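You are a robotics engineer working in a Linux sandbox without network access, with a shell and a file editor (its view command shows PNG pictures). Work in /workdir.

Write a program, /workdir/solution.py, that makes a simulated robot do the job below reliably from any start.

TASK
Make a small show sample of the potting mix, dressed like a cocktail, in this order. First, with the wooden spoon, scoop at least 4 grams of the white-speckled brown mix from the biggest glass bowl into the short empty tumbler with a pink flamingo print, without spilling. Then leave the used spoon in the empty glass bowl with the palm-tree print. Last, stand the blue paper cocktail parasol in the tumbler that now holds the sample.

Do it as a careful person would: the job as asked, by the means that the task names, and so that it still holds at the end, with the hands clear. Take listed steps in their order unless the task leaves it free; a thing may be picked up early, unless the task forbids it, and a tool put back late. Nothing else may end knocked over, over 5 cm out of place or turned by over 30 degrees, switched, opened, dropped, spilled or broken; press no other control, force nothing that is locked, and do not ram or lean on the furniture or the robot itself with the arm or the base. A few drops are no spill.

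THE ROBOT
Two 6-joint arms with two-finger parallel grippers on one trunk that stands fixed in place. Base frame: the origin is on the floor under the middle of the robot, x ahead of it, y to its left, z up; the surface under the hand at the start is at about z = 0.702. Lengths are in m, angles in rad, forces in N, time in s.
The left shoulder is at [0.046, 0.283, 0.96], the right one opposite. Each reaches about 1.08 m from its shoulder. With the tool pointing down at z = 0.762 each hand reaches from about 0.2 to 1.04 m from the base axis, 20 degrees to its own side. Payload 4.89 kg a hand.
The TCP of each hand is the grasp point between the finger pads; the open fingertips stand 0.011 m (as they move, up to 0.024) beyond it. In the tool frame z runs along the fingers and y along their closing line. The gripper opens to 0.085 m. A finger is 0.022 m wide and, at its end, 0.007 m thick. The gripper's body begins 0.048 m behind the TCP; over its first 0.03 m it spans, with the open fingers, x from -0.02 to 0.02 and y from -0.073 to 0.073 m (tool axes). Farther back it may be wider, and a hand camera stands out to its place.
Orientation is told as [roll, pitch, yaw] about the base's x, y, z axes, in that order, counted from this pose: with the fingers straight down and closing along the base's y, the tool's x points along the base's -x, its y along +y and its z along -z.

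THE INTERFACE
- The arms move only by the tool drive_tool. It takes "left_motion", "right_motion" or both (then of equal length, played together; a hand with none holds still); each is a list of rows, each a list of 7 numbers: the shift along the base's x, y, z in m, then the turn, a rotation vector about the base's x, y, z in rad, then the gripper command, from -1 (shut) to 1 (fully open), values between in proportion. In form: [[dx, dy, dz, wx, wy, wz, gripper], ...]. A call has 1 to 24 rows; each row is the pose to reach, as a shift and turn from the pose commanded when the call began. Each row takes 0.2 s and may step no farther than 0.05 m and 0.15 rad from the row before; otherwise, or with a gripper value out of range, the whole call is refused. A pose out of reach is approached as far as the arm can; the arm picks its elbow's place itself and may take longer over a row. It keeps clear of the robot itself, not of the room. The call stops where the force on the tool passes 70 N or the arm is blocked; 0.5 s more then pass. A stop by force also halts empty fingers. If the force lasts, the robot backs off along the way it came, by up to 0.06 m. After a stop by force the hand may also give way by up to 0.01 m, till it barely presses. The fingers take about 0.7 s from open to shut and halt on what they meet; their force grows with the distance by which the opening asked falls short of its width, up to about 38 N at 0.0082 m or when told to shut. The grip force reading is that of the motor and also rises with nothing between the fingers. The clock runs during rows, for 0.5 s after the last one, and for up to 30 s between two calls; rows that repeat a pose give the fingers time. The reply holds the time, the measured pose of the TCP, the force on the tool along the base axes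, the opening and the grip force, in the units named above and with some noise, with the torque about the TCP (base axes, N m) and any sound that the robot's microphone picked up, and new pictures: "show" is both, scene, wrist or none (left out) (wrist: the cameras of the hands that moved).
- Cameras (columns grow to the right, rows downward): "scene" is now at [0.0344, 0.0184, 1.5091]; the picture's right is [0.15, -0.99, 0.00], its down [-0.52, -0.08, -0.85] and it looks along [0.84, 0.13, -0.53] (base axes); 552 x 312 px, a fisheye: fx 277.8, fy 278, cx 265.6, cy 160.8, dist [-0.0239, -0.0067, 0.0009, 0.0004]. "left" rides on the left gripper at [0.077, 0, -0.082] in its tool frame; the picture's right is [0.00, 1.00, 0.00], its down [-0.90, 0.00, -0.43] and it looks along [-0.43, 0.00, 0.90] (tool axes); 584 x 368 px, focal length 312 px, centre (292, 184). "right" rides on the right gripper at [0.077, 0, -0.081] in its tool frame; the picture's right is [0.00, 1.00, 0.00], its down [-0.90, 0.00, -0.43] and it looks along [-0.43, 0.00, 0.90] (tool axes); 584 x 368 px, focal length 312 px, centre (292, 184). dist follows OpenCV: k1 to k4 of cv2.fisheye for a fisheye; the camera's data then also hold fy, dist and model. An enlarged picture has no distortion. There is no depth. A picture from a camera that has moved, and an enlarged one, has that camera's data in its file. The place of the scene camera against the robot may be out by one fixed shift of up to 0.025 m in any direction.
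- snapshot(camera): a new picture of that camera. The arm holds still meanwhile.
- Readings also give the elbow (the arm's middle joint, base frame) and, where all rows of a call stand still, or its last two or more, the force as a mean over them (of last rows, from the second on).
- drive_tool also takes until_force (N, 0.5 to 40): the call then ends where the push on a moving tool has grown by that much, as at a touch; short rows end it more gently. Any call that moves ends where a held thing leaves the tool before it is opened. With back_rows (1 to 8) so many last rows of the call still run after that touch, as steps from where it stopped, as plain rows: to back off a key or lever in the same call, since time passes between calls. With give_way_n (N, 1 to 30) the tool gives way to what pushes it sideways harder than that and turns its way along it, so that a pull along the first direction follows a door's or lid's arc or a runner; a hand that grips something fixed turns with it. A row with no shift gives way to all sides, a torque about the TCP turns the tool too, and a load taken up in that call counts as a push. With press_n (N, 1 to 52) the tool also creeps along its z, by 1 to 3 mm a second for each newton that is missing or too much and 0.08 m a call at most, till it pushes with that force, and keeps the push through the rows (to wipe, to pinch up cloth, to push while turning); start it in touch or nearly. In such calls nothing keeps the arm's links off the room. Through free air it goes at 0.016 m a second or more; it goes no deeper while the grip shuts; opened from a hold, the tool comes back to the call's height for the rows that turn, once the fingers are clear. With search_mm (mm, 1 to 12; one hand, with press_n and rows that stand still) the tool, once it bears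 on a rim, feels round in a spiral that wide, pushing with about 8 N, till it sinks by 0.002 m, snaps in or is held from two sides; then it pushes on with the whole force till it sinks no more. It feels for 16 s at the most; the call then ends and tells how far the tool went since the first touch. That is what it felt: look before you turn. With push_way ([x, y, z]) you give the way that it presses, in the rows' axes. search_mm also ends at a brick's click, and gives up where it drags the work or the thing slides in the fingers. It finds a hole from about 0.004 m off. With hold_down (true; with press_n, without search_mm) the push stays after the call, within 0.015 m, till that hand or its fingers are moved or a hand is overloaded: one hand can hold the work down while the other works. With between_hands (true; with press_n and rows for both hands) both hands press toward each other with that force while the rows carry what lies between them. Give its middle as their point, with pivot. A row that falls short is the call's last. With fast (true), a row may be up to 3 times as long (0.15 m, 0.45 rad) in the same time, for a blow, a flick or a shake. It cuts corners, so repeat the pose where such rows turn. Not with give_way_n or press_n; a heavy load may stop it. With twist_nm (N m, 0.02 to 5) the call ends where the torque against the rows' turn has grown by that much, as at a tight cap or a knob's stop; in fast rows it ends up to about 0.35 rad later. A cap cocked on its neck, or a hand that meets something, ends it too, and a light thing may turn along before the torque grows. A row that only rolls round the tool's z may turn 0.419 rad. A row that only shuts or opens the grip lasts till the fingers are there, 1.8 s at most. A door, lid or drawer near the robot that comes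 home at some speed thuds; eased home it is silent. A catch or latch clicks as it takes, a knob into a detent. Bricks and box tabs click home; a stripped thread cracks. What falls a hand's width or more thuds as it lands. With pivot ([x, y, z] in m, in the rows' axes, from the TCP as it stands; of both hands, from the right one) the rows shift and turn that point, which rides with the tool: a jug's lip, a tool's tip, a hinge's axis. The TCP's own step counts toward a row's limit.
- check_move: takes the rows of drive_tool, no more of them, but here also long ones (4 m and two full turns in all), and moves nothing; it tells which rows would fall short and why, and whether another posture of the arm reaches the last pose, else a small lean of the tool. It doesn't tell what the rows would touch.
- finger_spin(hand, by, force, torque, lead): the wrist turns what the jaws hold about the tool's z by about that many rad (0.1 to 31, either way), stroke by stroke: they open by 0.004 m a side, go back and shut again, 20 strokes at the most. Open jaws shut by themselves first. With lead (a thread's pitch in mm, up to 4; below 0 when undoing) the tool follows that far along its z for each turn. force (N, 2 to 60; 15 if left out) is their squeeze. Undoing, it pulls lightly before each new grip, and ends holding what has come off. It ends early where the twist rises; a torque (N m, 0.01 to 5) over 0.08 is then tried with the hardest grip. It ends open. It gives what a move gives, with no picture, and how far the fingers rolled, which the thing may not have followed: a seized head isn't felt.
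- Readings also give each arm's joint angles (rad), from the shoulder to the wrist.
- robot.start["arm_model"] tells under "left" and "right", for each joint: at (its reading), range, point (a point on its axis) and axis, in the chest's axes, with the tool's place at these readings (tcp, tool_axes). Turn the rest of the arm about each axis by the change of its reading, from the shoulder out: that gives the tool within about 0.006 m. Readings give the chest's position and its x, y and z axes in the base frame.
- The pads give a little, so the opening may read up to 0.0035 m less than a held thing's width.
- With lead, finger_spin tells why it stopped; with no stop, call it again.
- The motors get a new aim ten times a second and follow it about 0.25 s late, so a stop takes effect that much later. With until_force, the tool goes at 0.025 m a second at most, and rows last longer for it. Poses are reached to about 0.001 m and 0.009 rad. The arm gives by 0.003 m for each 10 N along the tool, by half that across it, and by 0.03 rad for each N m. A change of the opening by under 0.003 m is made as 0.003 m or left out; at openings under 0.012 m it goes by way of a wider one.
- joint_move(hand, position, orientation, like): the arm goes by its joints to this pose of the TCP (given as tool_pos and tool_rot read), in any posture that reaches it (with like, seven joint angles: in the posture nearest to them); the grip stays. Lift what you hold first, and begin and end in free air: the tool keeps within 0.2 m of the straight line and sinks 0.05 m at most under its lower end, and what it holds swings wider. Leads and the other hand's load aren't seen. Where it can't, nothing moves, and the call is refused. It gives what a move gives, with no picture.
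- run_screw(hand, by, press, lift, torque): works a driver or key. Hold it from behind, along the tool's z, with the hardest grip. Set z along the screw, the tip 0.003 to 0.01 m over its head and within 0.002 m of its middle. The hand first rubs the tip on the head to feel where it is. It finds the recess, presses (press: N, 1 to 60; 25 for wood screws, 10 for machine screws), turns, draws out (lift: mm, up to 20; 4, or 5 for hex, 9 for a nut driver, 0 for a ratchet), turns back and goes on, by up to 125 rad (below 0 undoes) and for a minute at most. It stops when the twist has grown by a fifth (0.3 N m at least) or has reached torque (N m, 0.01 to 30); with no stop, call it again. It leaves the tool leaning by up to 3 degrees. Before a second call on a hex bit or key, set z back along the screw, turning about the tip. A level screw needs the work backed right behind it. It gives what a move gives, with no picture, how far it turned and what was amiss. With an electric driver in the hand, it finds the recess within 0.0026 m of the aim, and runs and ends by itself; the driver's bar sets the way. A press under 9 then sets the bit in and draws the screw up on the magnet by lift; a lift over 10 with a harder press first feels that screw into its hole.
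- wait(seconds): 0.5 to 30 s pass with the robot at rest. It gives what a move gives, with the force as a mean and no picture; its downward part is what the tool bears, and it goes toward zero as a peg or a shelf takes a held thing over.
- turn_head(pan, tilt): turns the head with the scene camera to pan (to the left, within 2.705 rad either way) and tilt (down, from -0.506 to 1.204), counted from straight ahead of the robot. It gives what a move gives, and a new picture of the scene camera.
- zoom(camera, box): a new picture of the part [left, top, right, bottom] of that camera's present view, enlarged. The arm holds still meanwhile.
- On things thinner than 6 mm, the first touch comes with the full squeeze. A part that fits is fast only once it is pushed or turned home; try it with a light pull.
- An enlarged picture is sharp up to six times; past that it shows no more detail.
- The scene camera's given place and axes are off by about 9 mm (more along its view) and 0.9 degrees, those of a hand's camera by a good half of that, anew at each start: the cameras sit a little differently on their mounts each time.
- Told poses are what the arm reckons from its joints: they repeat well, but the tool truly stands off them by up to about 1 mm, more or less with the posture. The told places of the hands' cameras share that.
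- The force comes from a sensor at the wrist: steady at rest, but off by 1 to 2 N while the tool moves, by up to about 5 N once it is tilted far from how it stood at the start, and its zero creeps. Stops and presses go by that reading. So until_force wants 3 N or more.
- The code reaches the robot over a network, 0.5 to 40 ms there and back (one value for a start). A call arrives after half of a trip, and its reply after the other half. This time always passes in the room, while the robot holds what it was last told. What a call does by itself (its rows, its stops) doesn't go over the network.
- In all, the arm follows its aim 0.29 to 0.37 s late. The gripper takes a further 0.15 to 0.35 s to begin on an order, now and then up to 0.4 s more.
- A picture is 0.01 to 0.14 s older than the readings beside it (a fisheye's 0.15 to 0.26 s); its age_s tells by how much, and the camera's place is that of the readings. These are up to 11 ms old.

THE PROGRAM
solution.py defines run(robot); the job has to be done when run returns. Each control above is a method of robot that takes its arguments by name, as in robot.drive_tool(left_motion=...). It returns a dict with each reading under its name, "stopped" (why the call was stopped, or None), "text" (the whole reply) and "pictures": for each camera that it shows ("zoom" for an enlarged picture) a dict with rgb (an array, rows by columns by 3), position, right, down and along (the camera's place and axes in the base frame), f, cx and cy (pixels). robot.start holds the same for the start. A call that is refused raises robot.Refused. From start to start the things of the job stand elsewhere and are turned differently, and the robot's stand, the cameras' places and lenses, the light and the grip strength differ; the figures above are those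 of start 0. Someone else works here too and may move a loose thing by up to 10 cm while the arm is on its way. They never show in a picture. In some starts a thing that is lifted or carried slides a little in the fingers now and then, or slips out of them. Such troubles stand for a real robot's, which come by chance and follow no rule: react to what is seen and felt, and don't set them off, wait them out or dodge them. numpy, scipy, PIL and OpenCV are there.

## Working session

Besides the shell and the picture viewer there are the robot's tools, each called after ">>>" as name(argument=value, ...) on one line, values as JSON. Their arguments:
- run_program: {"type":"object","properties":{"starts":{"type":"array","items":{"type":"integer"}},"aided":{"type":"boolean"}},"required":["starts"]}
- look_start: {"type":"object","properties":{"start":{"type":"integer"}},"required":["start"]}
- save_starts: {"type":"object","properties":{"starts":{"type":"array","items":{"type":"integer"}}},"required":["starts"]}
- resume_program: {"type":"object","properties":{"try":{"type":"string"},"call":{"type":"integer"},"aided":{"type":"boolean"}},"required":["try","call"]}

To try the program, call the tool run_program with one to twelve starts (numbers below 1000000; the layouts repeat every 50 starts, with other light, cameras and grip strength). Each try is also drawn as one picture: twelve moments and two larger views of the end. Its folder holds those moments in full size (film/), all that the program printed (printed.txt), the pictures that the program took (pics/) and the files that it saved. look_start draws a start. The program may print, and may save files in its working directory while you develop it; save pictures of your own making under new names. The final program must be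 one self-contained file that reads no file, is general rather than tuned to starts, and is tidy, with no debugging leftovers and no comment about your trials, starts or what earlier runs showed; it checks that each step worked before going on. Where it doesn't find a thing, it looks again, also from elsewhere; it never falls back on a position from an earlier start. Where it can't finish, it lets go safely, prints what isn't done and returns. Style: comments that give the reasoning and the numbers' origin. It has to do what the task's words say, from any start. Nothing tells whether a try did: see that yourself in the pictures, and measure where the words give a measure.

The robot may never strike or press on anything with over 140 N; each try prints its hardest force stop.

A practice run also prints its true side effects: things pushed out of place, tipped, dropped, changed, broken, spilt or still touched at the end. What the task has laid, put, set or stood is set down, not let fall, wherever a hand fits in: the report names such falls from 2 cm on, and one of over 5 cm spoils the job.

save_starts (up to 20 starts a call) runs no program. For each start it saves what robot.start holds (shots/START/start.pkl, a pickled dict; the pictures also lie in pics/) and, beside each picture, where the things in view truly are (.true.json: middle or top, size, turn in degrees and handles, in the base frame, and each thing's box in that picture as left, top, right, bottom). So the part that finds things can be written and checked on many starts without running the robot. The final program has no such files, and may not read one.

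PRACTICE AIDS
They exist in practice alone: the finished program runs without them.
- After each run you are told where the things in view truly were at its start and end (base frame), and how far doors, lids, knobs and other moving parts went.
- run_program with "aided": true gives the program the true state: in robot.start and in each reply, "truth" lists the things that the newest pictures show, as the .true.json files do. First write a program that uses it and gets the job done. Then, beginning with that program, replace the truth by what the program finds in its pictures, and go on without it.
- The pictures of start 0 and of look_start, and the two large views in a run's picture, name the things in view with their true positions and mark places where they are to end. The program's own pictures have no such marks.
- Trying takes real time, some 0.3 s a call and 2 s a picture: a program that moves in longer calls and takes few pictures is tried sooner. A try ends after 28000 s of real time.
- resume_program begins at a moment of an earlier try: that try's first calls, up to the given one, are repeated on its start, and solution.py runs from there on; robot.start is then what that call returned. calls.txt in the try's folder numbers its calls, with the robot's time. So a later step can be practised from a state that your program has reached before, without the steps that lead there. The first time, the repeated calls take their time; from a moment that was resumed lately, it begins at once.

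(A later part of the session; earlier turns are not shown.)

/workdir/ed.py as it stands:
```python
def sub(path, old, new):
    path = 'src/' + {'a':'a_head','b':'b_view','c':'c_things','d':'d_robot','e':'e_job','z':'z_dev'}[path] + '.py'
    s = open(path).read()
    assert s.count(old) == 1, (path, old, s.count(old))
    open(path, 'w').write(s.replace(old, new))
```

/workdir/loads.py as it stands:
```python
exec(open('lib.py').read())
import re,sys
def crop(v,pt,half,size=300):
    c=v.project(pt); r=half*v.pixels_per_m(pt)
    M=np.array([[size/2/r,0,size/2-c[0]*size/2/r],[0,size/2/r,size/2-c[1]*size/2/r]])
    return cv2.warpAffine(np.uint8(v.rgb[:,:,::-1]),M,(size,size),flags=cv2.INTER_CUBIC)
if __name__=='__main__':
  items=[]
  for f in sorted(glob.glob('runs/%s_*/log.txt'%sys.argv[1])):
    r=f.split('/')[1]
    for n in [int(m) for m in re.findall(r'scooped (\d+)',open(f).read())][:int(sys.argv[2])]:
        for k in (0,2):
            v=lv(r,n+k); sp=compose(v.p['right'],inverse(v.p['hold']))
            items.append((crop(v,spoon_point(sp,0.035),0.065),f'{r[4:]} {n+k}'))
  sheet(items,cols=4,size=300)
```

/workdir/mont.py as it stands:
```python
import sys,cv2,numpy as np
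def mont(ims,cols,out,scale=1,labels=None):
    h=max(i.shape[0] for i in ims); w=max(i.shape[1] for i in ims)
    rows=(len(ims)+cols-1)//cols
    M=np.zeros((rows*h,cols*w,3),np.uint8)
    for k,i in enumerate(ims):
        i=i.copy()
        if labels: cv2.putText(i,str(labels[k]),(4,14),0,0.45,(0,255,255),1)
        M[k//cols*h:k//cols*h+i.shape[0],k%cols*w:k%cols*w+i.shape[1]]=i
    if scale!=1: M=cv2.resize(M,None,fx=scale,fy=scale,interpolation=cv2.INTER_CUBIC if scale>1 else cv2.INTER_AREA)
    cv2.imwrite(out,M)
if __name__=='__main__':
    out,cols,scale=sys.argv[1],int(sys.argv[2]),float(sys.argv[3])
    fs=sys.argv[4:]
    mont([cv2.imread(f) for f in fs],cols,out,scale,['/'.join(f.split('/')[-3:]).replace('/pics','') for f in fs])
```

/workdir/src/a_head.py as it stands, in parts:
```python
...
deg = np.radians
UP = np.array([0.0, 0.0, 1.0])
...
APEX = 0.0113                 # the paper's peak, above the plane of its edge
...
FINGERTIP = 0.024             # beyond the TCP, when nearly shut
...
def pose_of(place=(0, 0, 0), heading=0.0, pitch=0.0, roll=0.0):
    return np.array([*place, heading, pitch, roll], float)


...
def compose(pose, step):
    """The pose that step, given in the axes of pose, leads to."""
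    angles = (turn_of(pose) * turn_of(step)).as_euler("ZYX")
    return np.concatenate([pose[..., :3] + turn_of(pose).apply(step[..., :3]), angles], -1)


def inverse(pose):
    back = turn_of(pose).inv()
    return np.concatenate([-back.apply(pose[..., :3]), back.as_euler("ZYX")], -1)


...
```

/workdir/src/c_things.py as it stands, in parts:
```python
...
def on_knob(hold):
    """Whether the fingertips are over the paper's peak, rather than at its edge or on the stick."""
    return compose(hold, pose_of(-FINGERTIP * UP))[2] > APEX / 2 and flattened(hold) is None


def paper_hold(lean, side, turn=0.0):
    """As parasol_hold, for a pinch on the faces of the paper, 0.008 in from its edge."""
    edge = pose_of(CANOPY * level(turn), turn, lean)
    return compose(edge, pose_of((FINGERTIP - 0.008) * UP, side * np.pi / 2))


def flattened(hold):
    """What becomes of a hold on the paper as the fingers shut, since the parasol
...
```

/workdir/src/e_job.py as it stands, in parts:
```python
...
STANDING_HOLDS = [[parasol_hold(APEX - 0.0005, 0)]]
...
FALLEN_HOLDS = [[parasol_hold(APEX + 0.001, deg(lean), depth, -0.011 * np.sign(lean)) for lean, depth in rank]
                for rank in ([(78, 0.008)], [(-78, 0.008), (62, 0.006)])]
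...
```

```bash
cd /workdir && sed -n 341,660p src/e_job.py
```

```text
        near = self.places[glass] - glass.radius * level(heading)
        heading += swing
        return [pose_of(at(near, z) + (glass.radius + ahead) * level(heading), heading, *deg(angles))
                for ahead, z, *angles in way]

    def bring_spoon(self, glass, way, pace, swing=0.0):
        """Bring the held spoon to a glass by stages, following it if it is moved."""
        for _ in tries(6, f"the {glass.name} doesn't stay in sight and in place"):
            stages = self.tip_way(glass, way, swing)
            if self.close_in(self.right, stages, lambda: self.glass_and_hold(glass), pace):
                return

    def lay_spoon(self, glass):
        """Set the held spoon down with its head in a bowl and its handle on the rim."""
        arm = self.right
        ahead, height, pitch = RESTS[glass]
        way = [(ahead - 0.01, glass.rim + 0.07, 5), (ahead, glass.rim + 0.012, pitch)]
        self.bring_spoon(glass, way, pace=0.7)
        # Fingers that would meet the rim keep the handle higher.
        rests = self.tip_way(glass, [(ahead, height, pitch + more) for more in range(0, 20, 2)])
        free = (r for r in rests if clearance(gripper_at(compose(r, arm.hold)), self.places.items()) > 0.003)
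        self.spoon = arm.put(next(free, rests[-1]))

    def take_spoon_to_work(self):
        """Only fingertips can take a spoon off the table, and in them it would
        pivot. So it is first laid in the big bowl, where its handle stands free."""
        for _ in tries(8, "no hold on the spoon"):
            views = self.find_spoon()
            hold = self.first_in_reach(self.working_holds(), *self.tip_way(BIG, SCOOP[:3]))
            if hold is None:
                self.carry_spoon(views, BIG)
            elif self.grip_spoon(hold):
                return

    def scoop(self, swing):
        self.bring_spoon(BIG, OVER_MIX, 0.6, swing)
        self.right.move(*self.tip_way(BIG, SCOOP, swing), pace=0.3, touch=10)
        self.right.move(*self.tip_way(BIG, SHED, swing), pace=0.6)

    def pour(self):
        self.bring_spoon(TUMBLER, OVER_TUMBLER, pace=0.9)
        self.right.move(*self.tip_way(TUMBLER, POUR), pace=0.35)
        self.right.move(*self.tip_way(TUMBLER, OUT_OF_TUMBLER), pace=0.7)

    def grains_in_tumbler(self):
        for _ in tries(3, "the tumbler is out of sight"):
            if self.left.face(self.places[TUMBLER]) and self.glass_stands(TUMBLER, self.left):
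                view = self.left.look(self.places[TUMBLER], 0.05)
                self.places[TUMBLER], _ = fit_rim(view, TUMBLER, self.places[TUMBLER])
                self.left.park()
                return count_grains(view, self.places[TUMBLER])

    def fill_tumbler(self):
        for count in tries(10, "too little mix has reached the tumbler"):
            try:
                self.take_spoon_to_work()
                # If the bowl is moved out of this hold's reach, the next round takes another.
                with suppress(OutOfReach):
                    # A scoop leaves a furrow, so further ones go to either side of it.
                    self.scoop(swing=deg((0, 12, -12)[count % 3]))
                    self.pour()
                self.lay_spoon(BIG)
            except Slipped:
                self.spoon = None
                self.right.park()
            if self.grains_in_tumbler() >= ENOUGH:
                return

    def leave_spoon(self):
        for _ in tries(8, "the spoon doesn't come to rest in the empty bowl"):
            views = self.find_spoon()
            if self.bowl_with(self.spoon) is EMPTY:
                self.right.park()
                return
            try:
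                self.carry_spoon(views, EMPTY)
            except Slipped:
                self.spoon = None

    # ------------------------------------------------------------ the parasol

    def measure_parasol(self, place):
        """Its pose from two close views, or None if it isn't there. Where the paper
        shows edge-on or shaded, the fit fails, and further sides are tried."""
        arm = self.left
        if not arm.face(place):
            return None
        views = [arm.look(place, 0.12)]
        place = guess_canopy(views[0])
        for shift in [] if place is None else [(-0.03, -0.12, 0), (0, 0.24, 0), (0.1, -0.12, 0)]:
            if arm.step(shift):
                view = arm.look(place, 0.065)
                fits = [measure_canopy([other, view], place) for other in views]
                pose, miss = min(fits, key=lambda fit: fit[1])
                if miss < 0.001:
                    # No part of it can lie below the table.
                    lowest = turn_of(pose).apply([*PAPER, -STICK_TIP * UP])[:, 2].min()
                    return raised(pose, max(0, TABLE - pose[2] - lowest))
                views.append(view)
        return None

    def find_parasol(self, *last_seen):
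        for place in itertools.chain(last_seen, (guess_canopy(view) for view, _ in self.overviews())):
            pose = None if place is None else self.measure_parasol(place)
            if pose is not None:
                return pose
        raise GiveUp("the parasol is nowhere to be seen")

    def easiest(self, poses, ranks, view=None, upright=UP):
        """Of these poses of the parasol and ranks of holds, turned any way about its stick,
        the best pair in reach: with the hand near upright, ahead and on its own side, and its
        way in clear of the things in the view, if any. Gives None twice if there is none."""
        arm = self.left
        glassware = view and self.glassware_near(poses[0], view)

        def cost(pose, hold):
            hand = compose(pose, hold)
            points = gripper_at(hand)
            wrist, forearm = arm.wrist_joints(hand)
            # The forearm, 0.06 in radius, has to pass over the tumblers. The wrist's
            # turn ends near the headings that point back at its shoulder.
            if (points[:, 2].min() < TABLE + 0.001 or forearm[2] < TUMBLER.rim + 0.06
                    or not deg(-150) < hand[3] < deg(120)):
                return np.inf
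            way_in = [points + back * axes_of(hand)[:, 2] for back in (0, 0.06, 0.12) if view]
            strain = np.linalg.norm(axes_of(hand)[:, 2] - upright) + 0.1 * abs(hand[3]) + apart(wrist, arm.rest)
            return 2 * (strain + self.setbacks(points)) + sum(crowding(p, glassware, [view]) for p in way_in)

        def in_reach(pose, hold):
            """Both from above and along the fingers."""
            hand = compose(pose, hold)
            return all(arm.reaches(*arm.route(near), hand)
                       for near in (carrying(hand, hold), compose(hand, pose_of(0.11 * UP))))

        turned = [(rank, compose(pose_of(heading=turn), hold))
                  for rank, holds in enumerate(ranks) for hold in holds for turn in deg(range(0, 360, 5))]
        rated = sorted(((cost(pose, hold) + 0.5 * rank, pose, hold) for pose in poses for rank, hold in turned),
                       key=lambda entry: entry[0])
        return next((pair for total, *pair in rated[:120] if total < np.inf and in_reach(*pair)), (None, None))

    def take_parasol(self, pose, slack):
        """Gives the hand's hold on it, or None if it wasn't caught. On the knob, the
        fingers have to come within slack of the paper's peak."""
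        arm, views = self.left, []
        stands = tilt_of(pose) < deg(45)
        if stands:
            _, hold = self.easiest([pose], STANDING_HOLDS)
        else:
            # The line of sight to it is clear of tall things, so the hand had best lean that way.
            view = arm.look()
            _, hold = self.easiest([pose], FALLEN_HOLDS, view, unit(UP + unit(view.eye - pose[:3])))
        if hold is None:
            return None

        def still():
            """The looks on the way in also measure it anew, and better. But a fallen
            one may show edge-on, or be hidden by the fingers."""
            nonlocal pose
            view = arm.look(pose[:3], 0.055)
            seen, miss = fit_canopy([view], [pose])
            if miss > 0.001:
                return not stands
            if np.linalg.norm(seen[:3] - pose[:3]) > (0.006 if views else 0.015):
                return False
            views.append(view)
            pose, _ = fit_canopy(views, [seen])
            return True

        def short_of_grip(by):
            return compose(compose(pose, hold), pose_of(by * UP))

        def shallow():
            seen, miss = fit_canopy([arm.look(pose[:3], 0.055)], [pose])
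            meant = compose(arm.pose, inverse(hold))
            return miss < 0.001 and hold[2] > APEX and compose(inverse(seen), meant)[2] > slack

        arm.width, flat = 0.02, flattened(hold)
        with suppress(OutOfReach):
            # A fallen one may lie by tall things, so the hand feels its way down to it.
            if self.close_in(arm, map(short_of_grip, (0.11, 0.06, 0.02)), still, touch=None if stands else 4):
                arm.move(short_of_grip(0), touch=3)
                if not arm.take(pose_of(), KNOB / 2 if flat is None else 0.001, 2 * KNOB) or shallow():
                    arm.fingers(0.02)
                    arm.move(short_of_grip(0.11))
        if arm.taken_at is None:
            self.bad_grips += [] if stands else [gripper_at(short_of_grip(0)).mean(0)]
            return None
        if stands:
            way = [compose(p, hold) for p in drawing_out(pose)]
        elif apart(pose, self.places[TUMBLER]) < TUMBLER.radius:
            # Head first in the tumbler, its ribs wedge and bring the glass along. That takes
            # some seconds to slide off, and so is given the time before it can fall far.
            for _ in np.arange(pose[2], TUMBLER.rim, 0.003):
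                arm.move(raised(arm.pose, 0.003))
                arm.robot.wait(seconds=4)
            way = [raised(arm.pose, 0.05)]
        else:
            way = [short_of_grip(0.05)]
        hold = hold if flat is None else flat
        arm.move(*way, carrying(way[-1], hold), pace=0.6)
        arm.cruise = TABLE
        return hold

    def present_hold(self, hold):
        """The hold as the hand's camera now shows it. Only the short knob lets the parasol swing."""
        if not on_knob(hold):
            return hold
        arm = self.left
        seen, quality = fit_knob_hold(arm.look(compose(arm.pose, inverse(hold))[:3], 0.055), arm.pose, hold)
        return seen if quality > 0.15 else hold

    def lay_parasol(self, hold):
        """Lay it on bare table, where it can be taken by a better hold: on its side, or
        failing that upside down. About 0.42 ahead, the hand has room to lean either way."""
        arm, hold = self.left, self.present_hold(hold)
        middle = at((0.42, self.places[TUMBLER][1] + 0.2), TABLE)
        view = self.head.look(middle, 0.2)

        def cost(spot):
            return crowding(spot + disc(0.08), self.places.items(), [view]) + apart(spot, middle)

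        spots = sorted(middle + square(0.06, 0.03).reshape(-1, 3), key=cost)[:8]
        # At these heights and tilts its ribs touch the table, and its tip or its knob nearly does.
        for (height, tilt), spot in itertools.product(((0.032, 75), (0.018, 148)), spots):
            poses = [pose_of(spot + height * UP, heading, deg(tilt)) for heading in deg(range(90, 271, 45))]
            pose, turned = self.easiest(poses, [[hold]], view)
            if pose is not None:
                arm.travel(carrying(compose(pose, turned), turned))
                arm.put(compose(pose, turned))
                return pose
        raise GiveUp("no room to lay the parasol down")

    def set_parasol(self, hold, side):
        """Gives where it was set, or None if the hold doesn't allow that. So little mix
        can't hold it up, and let go in the middle it would swing far over. So its tip
        is set near the wall, and its stick against the rim."""
        arm = self.left

        def upright(tip_height):
            return pose_of(at(self.places[TUMBLER], tip_height + STICK_TIP))

        def leaning():
            tip = at(self.places[TUMBLER], FLOOR + 0.001) + 0.020 * level(side)
            x, y, _ = deg(7) * level(side)
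            return compose(pose_of(tip, pitch=x, roll=-y), pose_of(STICK_TIP * UP))

        def still():
            """A swing of 5 degrees takes the tip 0.008 off, of the 0.013 that it has to spare."""
            swing = turn_of(self.present_hold(hold)) * turn_of(hold).inv()
            return self.glass_stands(TUMBLER, arm) and swing.magnitude() < deg(5)

        for _ in tries(8, "the tumbler and the parasol don't stay in sight and in place"):
            view = self.head.look(self.places[TUMBLER], 0.25)
            _, hold = self.easiest([leaning()], [[self.present_hold(hold)]], view)
            if hold is None:
                return None
            stages = carrying(compose(leaning(), hold), hold), compose(upright(TUMBLER.rim + 0.012), hold)
            if self.close_in(arm, stages, still):
                break
        arm.move(compose(upright(FLOOR + 0.035), hold))
        arm.put(compose(leaning(), hold))
        return leaning()

    def in_tumbler(self, pose):
        tip = compose(pose, pose_of(-STICK_TIP * UP))
        self.glass_stands(TUMBLER, self.left)
        return apart(tip, self.places[TUMBLER]) < TUMBLER.radius + 0.005 and tip[2] < TUMBLER.rim - 0.03

    def stand_parasol(self):
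        pose, stood = self.find_parasol(), 0
        for count in tries(14, "the parasol doesn't come to stand in the tumbler"):
            set_at = None
            with suppress(Slipped):
                # A look is good to 0.0005; if no hold is deep enough, less will have to do.
                hold = self.take_parasol(pose, slack=0.001 + 0.0001 * count)
                if hold is not None:
                    set_at = self.set_parasol(hold, BARE_SIDES[stood % 3])
                    pose = self.lay_parasol(hold) if set_at is None else set_at
            pose = self.find_parasol(pose[:3])
            if self.in_tumbler(pose):
                stood += 1
                # If it only fell in, or slid along the rim into a deep lean, other sides are tried.
                if stood > 3 or (set_at is not None and tilt_of(pose) < deg(20)):
                    self.left.park()
                    return

    def let_go(self):
        """Put back whatever a hand still holds, or failing that set it straight
        down, and draw the hands clear."""
        for arm in (self.right, self.left):
            troubles = suppress(GiveUp, Slipped, arm.robot.Refused)
            with troubles:
                if arm.taken_at is not None:
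                    arm.put_back()
            with troubles:
                if arm.taken_at is not None:
                    arm.put(raised(arm.place, TABLE - arm.place[2]))
            with troubles:
                arm.park()


def run(robot):
    job = Job(robot)
    steps = [("find the glassware", job.survey),
             ("scoop the sample into the tumbler", job.fill_tumbler),
             ("leave the spoon in the empty bowl", job.leave_spoon),
             ("stand the parasol in the tumbler", job.stand_parasol)]
    for count, (_, step) in enumerate(steps):
        try:
            step()
        except (GiveUp, robot.Refused) as trouble:
            print(f"Stopped: {trouble}. Not done:", "; ".join(name for name, _ in steps[count:]))
            job.let_go()
            return
    print("Done.")
```

```bash
cd /workdir && ls runs | tail -30; cat pp.py; cat lib.py; cat rep.py
```

```text
099_start378
099_start379
099_start400
099_start401
099_start402
099_start403
099_start404
099_start405
099_start406
099_start407
099_start408
100_start401
100_start406
100_start420
101_start30
101_start31
101_start32
101_start33
101_start34
101_start35
101_start36
101_start37
101_start38
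101_start39
102_start135
102_start35
102_start378
102_start402
102_start405
102_start407
import sys,glob,cv2,numpy as np,os
r,lo,hi=sys.argv[1],int(sys.argv[2]),int(sys.argv[3]); S=int(sys.argv[4]) if len(sys.argv)>4 else 220
fs=[f for f in sorted(glob.glob(f'runs/{r}/pics/*.png')) if lo<=int(os.path.basename(f)[:3])<=hi]
ims=[]
for f in fs:
    im=cv2.imread(f); k=S/max(im.shape[:2]); im=cv2.resize(im,None,fx=k,fy=k,interpolation=cv2.INTER_AREA)
    c=np.zeros((S,S,3),np.uint8); c[:im.shape[0],:im.shape[1]]=im[:S,:S]; cv2.putText(c,os.path.basename(f)[:-4],(2,14),0,0.5,(0,255,255),1); ims.append(c)
n=1560//S
ims+= [0*ims[0]]*(-len(ims)%n)
cv2.imwrite('view/a.png',np.vstack([np.hstack(ims[i:i+n]) for i in range(0,len(ims),n)])); print(len(fs))
import glob,pickle,time,sys
exec(''.join(open(f).read() for f in sorted(glob.glob('/workdir/src/[a-y]_*.py'))))
from mont import mont
def ld(r,n): return pickle.load(open(f'/workdir/runs/{r}/{n}.pkl','rb'))
def tru(p,name):
    ts=[t for t in (p.get('truth') or []) if t['name']==name]
    return min(ts,key=lambda t:t['centre'][0]) if ts else None
TN,MN,BN,SN,PN='flamingo tumbler','medium palm-print bowl','big palm-print bowl','wooden spoon','paper cocktail parasol'
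def hview(p,err,hand=None):
    if hand is None: ax=np.array([p[k] for k in('right','down','along')]).T
    else: ax=axes_of(hpose(p,hand))@CAMERA_AXES
    return View(p,ax@axes_of(err)@ax.T,ax@err[:3])
def hpose(p,h): return np.r_[p['last'][h+'_tool_pos'],p['last'][h+'_tool_rot'][::-1]]
def tspoon(t):
    c,h=np.array(t['centre']),np.array(t['handles'][0]); return c,h
def draw(v,P,im=None,col=(0,255,0),s=1):
    im=cv2.resize(np.uint8(v.rgb[:,:,::-1]),None,fx=s,fy=s,interpolation=cv2.INTER_CUBIC) if im is None else im
    for u in v.project(np.asarray(P).reshape(-1,3))*s:
        if np.abs(u).max()<5000: cv2.circle(im,(int(u[0]),int(u[1])),1,col,-1)
    return im
def wrap(a): return (a+np.pi)%(2*np.pi)-np.pi
np.set_printoptions(suppress=True,linewidth=200,precision=3)
def lv(r,n):
    p=pickle.load(open(sorted(glob.glob(f'/workdir/runs/{r}*/v{n:03d}.pkl'),key=len)[0],'rb')); v=View.__new__(View)
    v.rgb=np.float32(p['rgb']); v.axes=p['axes']; v.eye=p['eye']; v.focal=p['focal']; v.centre=p['centre']; v.fields={}; v.p=p; return v
mm=lambda x:np.round(np.array(x)*1000,1)
def sheet(items,cols=4,size=400,out='view/a.png'):
    T=[]
    for it in items:
        im,lab=(it if isinstance(it[0],np.ndarray) else (np.uint8(lv(*it).rgb[:,:,::-1]),'%s:%d'%it)); h,w=im.shape[:2]; s=size/max(h,w); t=np.zeros((size,size,3),np.uint8); im=cv2.resize(im,None,fx=s,fy=s,interpolation=cv2.INTER_AREA); t[:im.shape[0],:im.shape[1]]=im[:size,:size]
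        cv2.putText(t,lab,(3,14),0,0.45,(0,255,255),1); T.append(t)
    T+=[T[0]*0]*(-len(T)%cols); cv2.imwrite(out,np.vstack([np.hstack(T[i:i+cols]) for i in range(0,len(T),cols)]))
exec(open('loads.py').read().split("if __name__")[0])
items=[]
for f in sorted(glob.glob('runs/%s_*/log.txt'%sys.argv[1])):
    r=f.split('/')[1]; L=open(f).read().split('\n'); print('==',r)
    for l in L:
        if 'stirrer' in l or 'straw' in l: continue
        if 'wooden spoon' in l and 'lay_spoon' in l and max(abs(int(x)) for x in re.search(r'\[(.*?)\]',l)[1].split())<13: continue
        if 'stop:' in l and 'force' in l and 'grip_spoon' in l: continue
        if re.search('MOVED|stop:|text:|False|None|Trace|Error',l) or re.search(r'track \d+ [a-z ]+ [1-9]',l): print('  ',re.sub(' +',' ',l)[:150])
    hs=[l for l in L if re.search(r'^ *[\d.]+ +(hold|grip True|laid|spoon) ',l) and 'err' in l]
    E=np.array([[int(x) for x in re.search(r'err c \[(.*?)\]',l)[1].split(',')] for l in hs]) if hs else np.zeros((1,3))
    print('   err range',E.min(0),E.max(0),[re.sub(' +',' ',l)[:62] for l in L if 'canopy' in l][-1:])
    for m in re.finditer(r'count (\d+) ([\d.]+)',open(f).read()):
        v=lv(r,int(m[1])); items.append((crop(v,at(v.p['places']['tumbler'],0.73),0.06,260),f'{r[9:]}: {m[2]}'))
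sheet(items,cols=6,size=260)
```

```bash
cd /workdir && ls runs/101_start31 runs/101_start31/pics | tr '\n' ' ' | cut -c1-1500; echo; cat runs/101_start31/printed.txt; wc -l runs/101_start31/calls.txt; head -5 runs/101_start31/calls.txt; ls runs/101_start31/pics/*.png | wc -l
```

```text
runs/101_start31: calls.txt film film.png pics printed.txt solution.py  runs/101_start31/pics: 000_left.json 000_left.png 000_right.json 000_right.png 000_scene.json 000_scene.png 001_scene.json 001_scene.png 004_left.json 004_left.png 007_left.json 007_left.png 011_left.json 011_left.png 017_right.json 017_right.png 021_right.json 021_right.png 024_right.json 024_right.png 028_zoom.json 028_zoom.png 029_zoom.json 029_zoom.png 036_right.json 036_right.png 042_right.json 042_right.png 049_right.json 049_right.png 053_zoom.json 053_zoom.png 054_zoom.json 054_zoom.png 055_zoom.json 055_zoom.png 056_zoom.json 056_zoom.png 058_zoom.json 058_zoom.png 064_right.json 064_right.png 069_right.json 069_right.png 077_zoom.json 077_zoom.png 080_zoom.json 080_zoom.png 083_zoom.json 083_zoom.png 086_zoom.json 086_zoom.png 089_zoom.json 089_zoom.png 095_zoom.json 095_zoom.png 102_zoom.json 102_zoom.png 108_zoom.json 108_zoom.png 111_zoom.json 111_zoom.png 123_right.json 123_right.png 128_right.json 128_right.png 136_zoom.json 136_zoom.png 139_zoom.json 139_zoom.png 142_zoom.json 142_zoom.png 146_zoom.json 146_zoom.png 149_zoom.json 149_zoom.png 152_zoom.json 152_zoom.png 158_zoom.json 158_zoom.png 161_zoom.json 161_zoom.png 175_zoom.json 175_zoom.png 178_zoom.json 178_zoom.png 191_zoom.json 191_zoom.png 194_zoom.json 194_zoom.png 206_zoom.json 206_zoom.png 207_zoom.json 207_zoom.png 217_right.json 217_right.png 221_right.json 221_right.png 232_zoom.json 232_zoom.png 235_zoom.json 235_zoom.pn

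Done.
691 runs/101_start31/calls.txt
1 1.2 s turn_head
2 1.3 s check_move
3 3.7 s drive_tool
4 3.8 s snapshot
5 3.8 s check_move
156
```

```bash
cd /workdir && python3 pp.py 101_start31 190 700 130
```

```text
107
```

View /workdir/view/a.png

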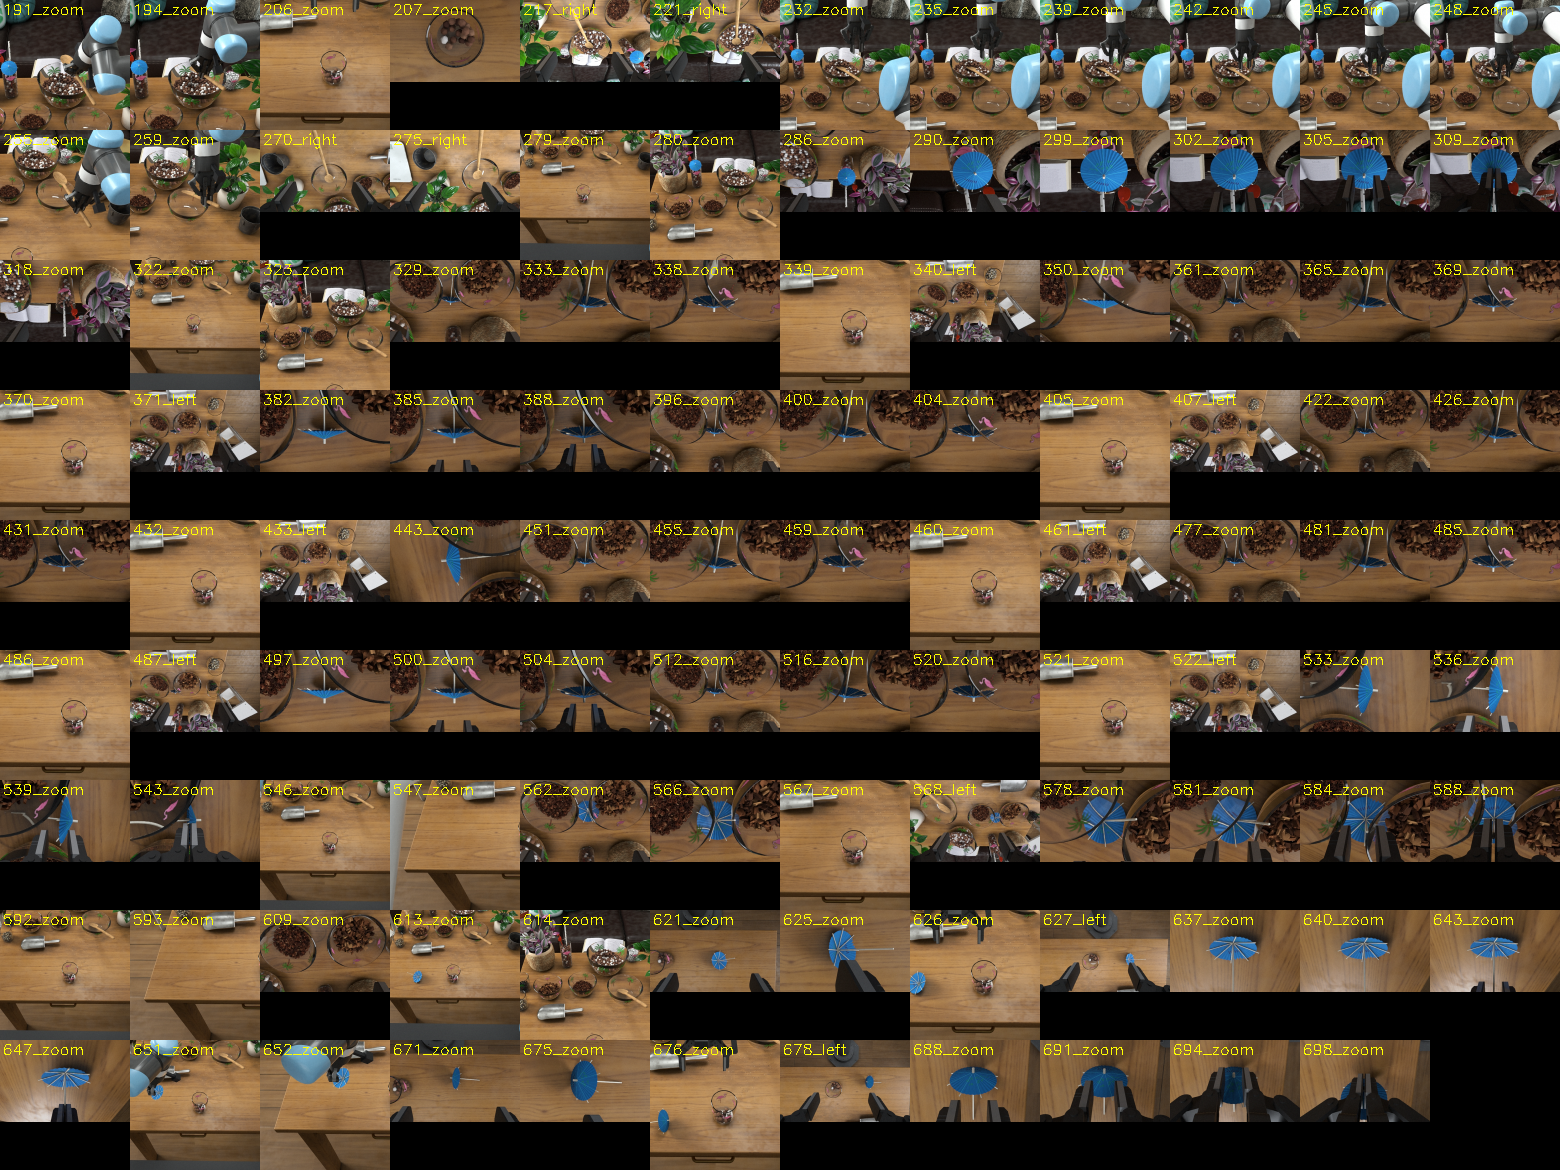

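```bash
cd /workdir && cat > p6.py <<'EOF'
from ed import sub
sub('c', '''def on_knob(hold):
    """Whether the fingertips are over the paper's peak, rather than at its edge or on the stick."""
    return compose(hold, pose_of(-FINGERTIP * UP))[2] > APEX / 2 and flattened(hold) is None
''', '''def on_knob(hold):
    """Whether the fingertips are at the paper's peak, rather than at its edge or on the stick."""
    return np.linalg.norm(compose(hold, pose_of(-FINGERTIP * UP))[:3] - APEX * UP) < 0.02
''')
sub('c', "for swing in deg(range(-45, 46, 3))])", "for swing in np.linspace(-0.8, 0.8, 33)])")
sub('e', "return miss < 0.001 and hold[2] > APEX and compose(inverse(seen), meant)[2] > slack", "return miss < 0.001 and on_knob(hold) and compose(inverse(seen), meant)[2] > slack")
EOF
python3 p6.py && cat > t50.py <<'EOF'
exec(open('lib.py').read())
for i,rank in enumerate(STANDING_HOLDS+FALLEN_HOLDS):
    print(i,[(bool(on_knob(h)), bool(h[2]>APEX), round(float(np.linalg.norm(compose(h, pose_of(-FINGERTIP * UP))[:3] - APEX * UP))*1000)) for h in rank][:6])
for side in (1,-1):
    f=flattened(paper_hold(deg(92),side)); print(on_knob(f), f[2]>APEX)
EOF
python3 t50.py; grep -h knob runs/102_*/log.txt | head -50
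```

```text
0 [(True, True, 1)]
1 [(True, True, 14)]
2 [(True, True, 14), (True, True, 13)]
3 [(False, False, 54), (False, False, 57), (False, False, 61), (False, False, 63), (False, False, 66), (False, False, 63)]
4 [(False, False, 44), (False, False, 46), (False, False, 46), (False, False, 44), (False, False, 42)]
5 [(False, False, 66), (False, False, 67), (False, False, 69), (False, False, 71), (False, False, 73), (False, False, 71)]
6 [(False, False, 27), (False, False, 27), (False, False, 26), (False, False, 26), (False, False, 25), (False, False, 25)]
7 [(False, False, 31), (False, False, 33), (False, False, 33), (False, False, 31), (False, False, 29)]
8 [(False, False, 79), (False, False, 81), (False, False, 82), (False, False, 83), (False, False, 84), (False, False, 83)]
9 [(False, False, 82), (False, False, 82), (False, False, 81)]
False False
False False
 30.4   knob 10 lean 0.0 0.9 q 0.71 was [ 1 -2 -1] now [ 0 -3  0] tilt 71.2 74
 30.4   knob 11 lean 0.0 0.9 q 0.71 was [ 1 -2 -1] now [ 0 -3  0] tilt 71.2 74
 38.1   knob 12 lean 0.9 0.8 q 0.77 was [ 3 -2 -1] now [ 1 -1  0] tilt 73.0 72
 77.2   knob 20 lean 78.0 79.6 q 0.39 was [0 0 0] now [1 1 0] tilt 71.2 70
 77.2   knob 21 lean 78.0 79.6 q 0.39 was [0 0 0] now [1 1 0] tilt 71.1 70
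 77.2   knob 22 lean 78.0 79.7 q 0.39 was [0 0 0] now [1 1 0] tilt 71.2 70
 77.2   knob 23 lean 78.0 79.6 q 0.39 was [ 0  0 -1] now [ 1  1 -1] tilt 71.1 70
 84.3   knob 24 lean 79.6 79.4 q 0.39 was [ 1  1 -1] now [ 0  0 -1] tilt 75.0 74
116.2   knob 32 lean 78.0 78.6 q 0.39 was [-1 -2  0] now [ 0 -2  0] tilt 70.0 70
116.2   knob 33 lean 78.0 79.5 q 0.39 was [-1 -1  0] now [0 0 0] tilt 70.8 70
116.2   knob 34 lean 78.0 78.6 q 0.39 was [-1 -1  0] now [ 0 -1  0] tilt 70.0 70
116.2   knob 35 lean 78.0 78.7 q 0.39 was [-1 -1  0] now [ 0 -1  0] tilt 70.0 70
118.5   knob 36 lean 78.7 79.5 q 0.38 was [ 0 -1  0] now [0 0 0] tilt 76.1 75
151.4   knob 45 lean 78.0 79.5 q 0.38 was [-1  0  0] now [0 0 0] tilt 70.9 70
155.9   knob 46 lean 79.5 80.2 q 0.39 was [ 1  1 -1] now [ 0  0 -1] tilt 7.4 7
157.0   knob 48 lean 79.5 80.6 q 0.38 was [ 1  0 -1] now [ 1  0 -1] tilt 1.1 0
 31.4   knob 10 lean 0.0 0.4 q 0.70 was [-2  1 -1] now [-1  0  0] tilt 72.3 74
 31.4   knob 11 lean 0.0 0.4 q 0.70 was [-2  1 -1] now [-1  0  0] tilt 72.3 74
 39.4   knob 12 lean 0.4 1.1 q 0.62 was [ 1 -1 -4] now [ 2 -1  0] tilt 76.5 74
 78.6   knob 20 lean 78.0 76.8 q 0.39 was [0 0 0] now [-1  0  0] tilt 67.9 70
 78.6   knob 21 lean 78.0 76.9 q 0.39 was [0 0 0] now [-1  0  0] tilt 68.0 70
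 78.6   knob 22 lean 78.0 77.4 q 0.39 was [0 0 0] now [-1  0  0] tilt 68.6 70
 78.6   knob 23 lean 78.0 77.9 q 0.39 was [0 0 0] now [ 0  0 -1] tilt 69.0 70
 85.5   knob 24 lean 77.9 80.5 q 0.40 was [-1  1  0] now [ 1  0 -1] tilt 77.5 76
118.4   knob 32 lean 62.0 68.7 q 0.52 was [-1 -3 -1] now [1 2 0] tilt 74.9 68
118.4   knob 33 lean 62.0 68.9 q 0.52 was [-1 -3 -1] now [1 2 0] tilt 75.1 68
118.4   knob 34 lean 62.0 68.6 q 0.52 was [-1 -3 -2] now [ 1  2 -1] tilt 74.9 68
118.4   knob 35 lean 62.0 68.8 q 0.52 was [-1 -3 -2] now [ 1  2 -1] tilt 75.1 68
121.0   knob 36 lean 68.8 68.1 q 0.53 was [ 2 -1 -1] now [ 1 -1 -1] tilt 74.0 68
155.8   knob 45 lean 62.0 67.3 q 0.53 was [-2  1 -1] now [ 2 -1 -1] tilt 74.0 70
 31.4   knob 10 lean 0.0 1.2 q 0.69 was [ 2  0 -1] now [2 0 0] tilt 72.9 74
 31.4   knob 11 lean 0.0 1.2 q 0.69 was [ 2  0 -1] now [2 0 0] tilt 72.9 74
 39.3   knob 12 lean 1.2 1.9 q 0.77 was [ 2 -1  0] now [1 0 0] tilt 74.5 74
 31.6   knob 10 lean 0.0 2.0 q 0.74 was [0 2 0] now [0 1 0] tilt 74.2 74
 31.6   knob 11 lean 0.0 2.1 q 0.74 was [0 2 0] now [0 1 0] tilt 74.3 74
 31.6   knob 12 lean 0.0 2.1 q 0.74 was [0 2 0] now [0 1 0] tilt 74.3 74
 31.6   knob 13 lean 0.0 2.1 q 0.74 was [0 2 0] now [0 1 0] tilt 74.3 74
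 31.6   knob 14 lean 0.0 2.1 q 0.74 was [0 2 0] now [0 1 0] tilt 74.3 74
 31.6   knob 15 lean 0.0 2.0 q 0.75 was [0 2 0] now [0 1 0] tilt 74.3 74
 54.7   knob 17 lean 62.0 65.7 q 0.55 was [-3  0  0] now [-1 -1 -1] tilt 70.5 69
 54.7   knob 18 lean 62.0 64.6 q 0.56 was [-3  0  0] now [-1 -1 -1] tilt 69.5 69
 54.7   knob 19 lean 62.0 66.2 q 0.56 was [-3  0  0] now [ 0 -1 -1] tilt 71.0 69
 58.8   knob 20 lean 66.2 70.1 q 0.57 was [-3  0 -1] now [ 0  0 -2] tilt 78.8 75
 97.0   knob 29 lean 78.0 79.0 q 0.38 was [ 0  0 -1] now [ 0  0 -1] tilt 89.6 89
 97.0   knob 30 lean 78.0 79.1 q 0.38 was [ 0  0 -1] now [ 0  0 -1] tilt 89.7 89
 99.4   knob 31 lean 79.1 83.6 q 0.31 was [ 0  0 -3] now [ 3  0 -2] tilt 79.6 71
 33.0   knob 10 lean 0.0 0.6 q 0.73 was [ 0 -2  0] now [-1 -1  0] tilt 72.5 74
 33.0   knob 11 lean 0.0 0.7 q 0.73 was [ 0 -2  0] now [-1 -1  0] tilt 72.7 74
 33.0   knob 12 lean 0.0 0.6 q 0.73 was [ 0 -2  0] now [-1 -2  0] tilt 72.5 74
 74.2   knob 23 lean 78.0 78.6 q 0.38 was [0 0 1] now [0 0 0] tilt 72.6 72
```

```bash
cd /workdir && python3 pp.py 101_start35 280 480 190; grep -c . runs/101_start35/calls.txt
```

```text
37
886
```

View /workdir/view/a.png

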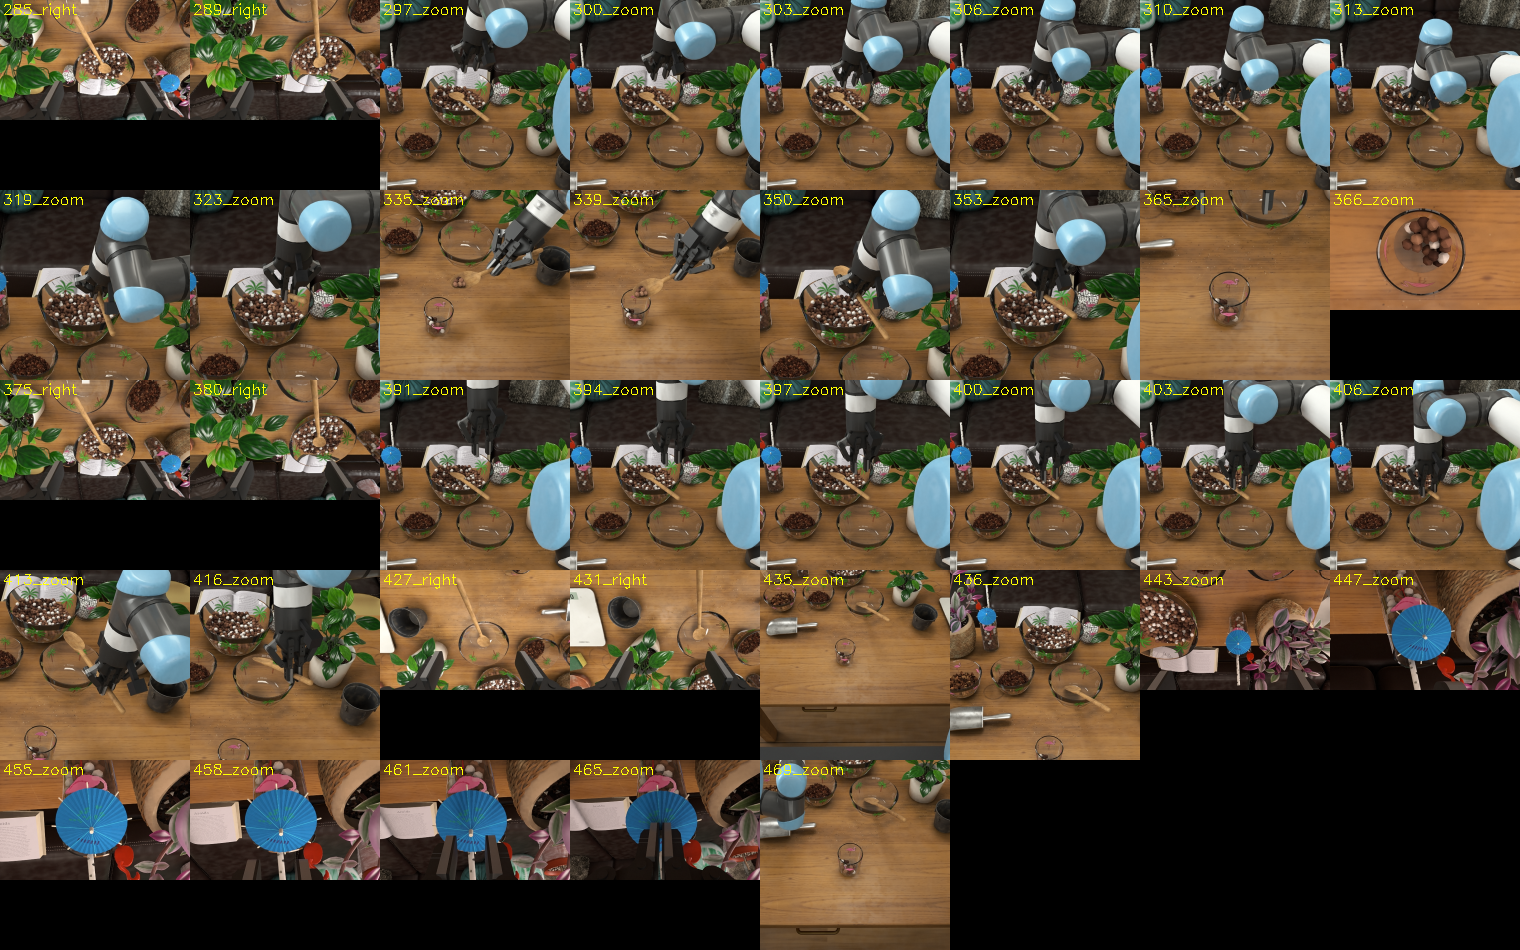

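```bash
cd /workdir && python3 pp.py 101_start35 470 640 250; sed -n 495,560p runs/101_start35/calls.txt | tr '\n' ';'
```

```text
35
495 417.9 s zoom;496 418.0 s check_move;497 419.0 s drive_tool;498 419.1 s check_move;499 421.6 s drive_tool;500 423.4 s drive_tool;501 423.4 s check_move;502 424.9 s drive_tool;503 424.9 s check_move;504 424.9 s check_move;505 425.0 s check_move;506 425.0 s check_move;507 429.2 s drive_tool;508 429.3 s zoom;509 429.3 s check_move;510 429.4 s check_move;511 430.9 s drive_tool;512 431.0 s zoom;513 431.3 s zoom;514 431.4 s snapshot;515 432.4 s check_move;516 432.4 s check_move;517 432.5 s check_move;518 432.5 s check_move;519 432.6 s check_move;520 432.6 s check_move;521 436.0 s drive_tool;522 436.1 s check_move;523 441.0 s drive_tool;524 441.1 s zoom;525 441.1 s check_move;526 443.7 s drive_tool;527 443.8 s zoom;528 443.9 s check_move;529 446.1 s drive_tool;530 446.2 s zoom;531 446.3 s check_move;532 447.7 s drive_tool;533 449.7 s drive_tool;534 449.7 s zoom;535 449.9 s check_move;536 451.4 s drive_tool;537 451.4 s check_move;538 451.4 s check_move;539 451.5 s check_move;540 451.5 s check_move;541 456.3 s drive_tool;542 456.4 s zoom;543 456.4 s check_move;544 456.5 s check_move;545 457.9 s drive_tool;546 457.9 s zoom;547 458.3 s zoom;548 458.4 s snapshot;549 459.4 s check_move;550 459.4 s check_move;551 459.4 s check_move;552 459.5 s check_move;553 459.5 s check_move;554 459.5 s check_move;555 463.0 s drive_tool;556 463.0 s check_move;557 468.0 s drive_tool;558 468.0 s zoom;559 468.1 s check_move;560 470.7 s drive_tool;
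```

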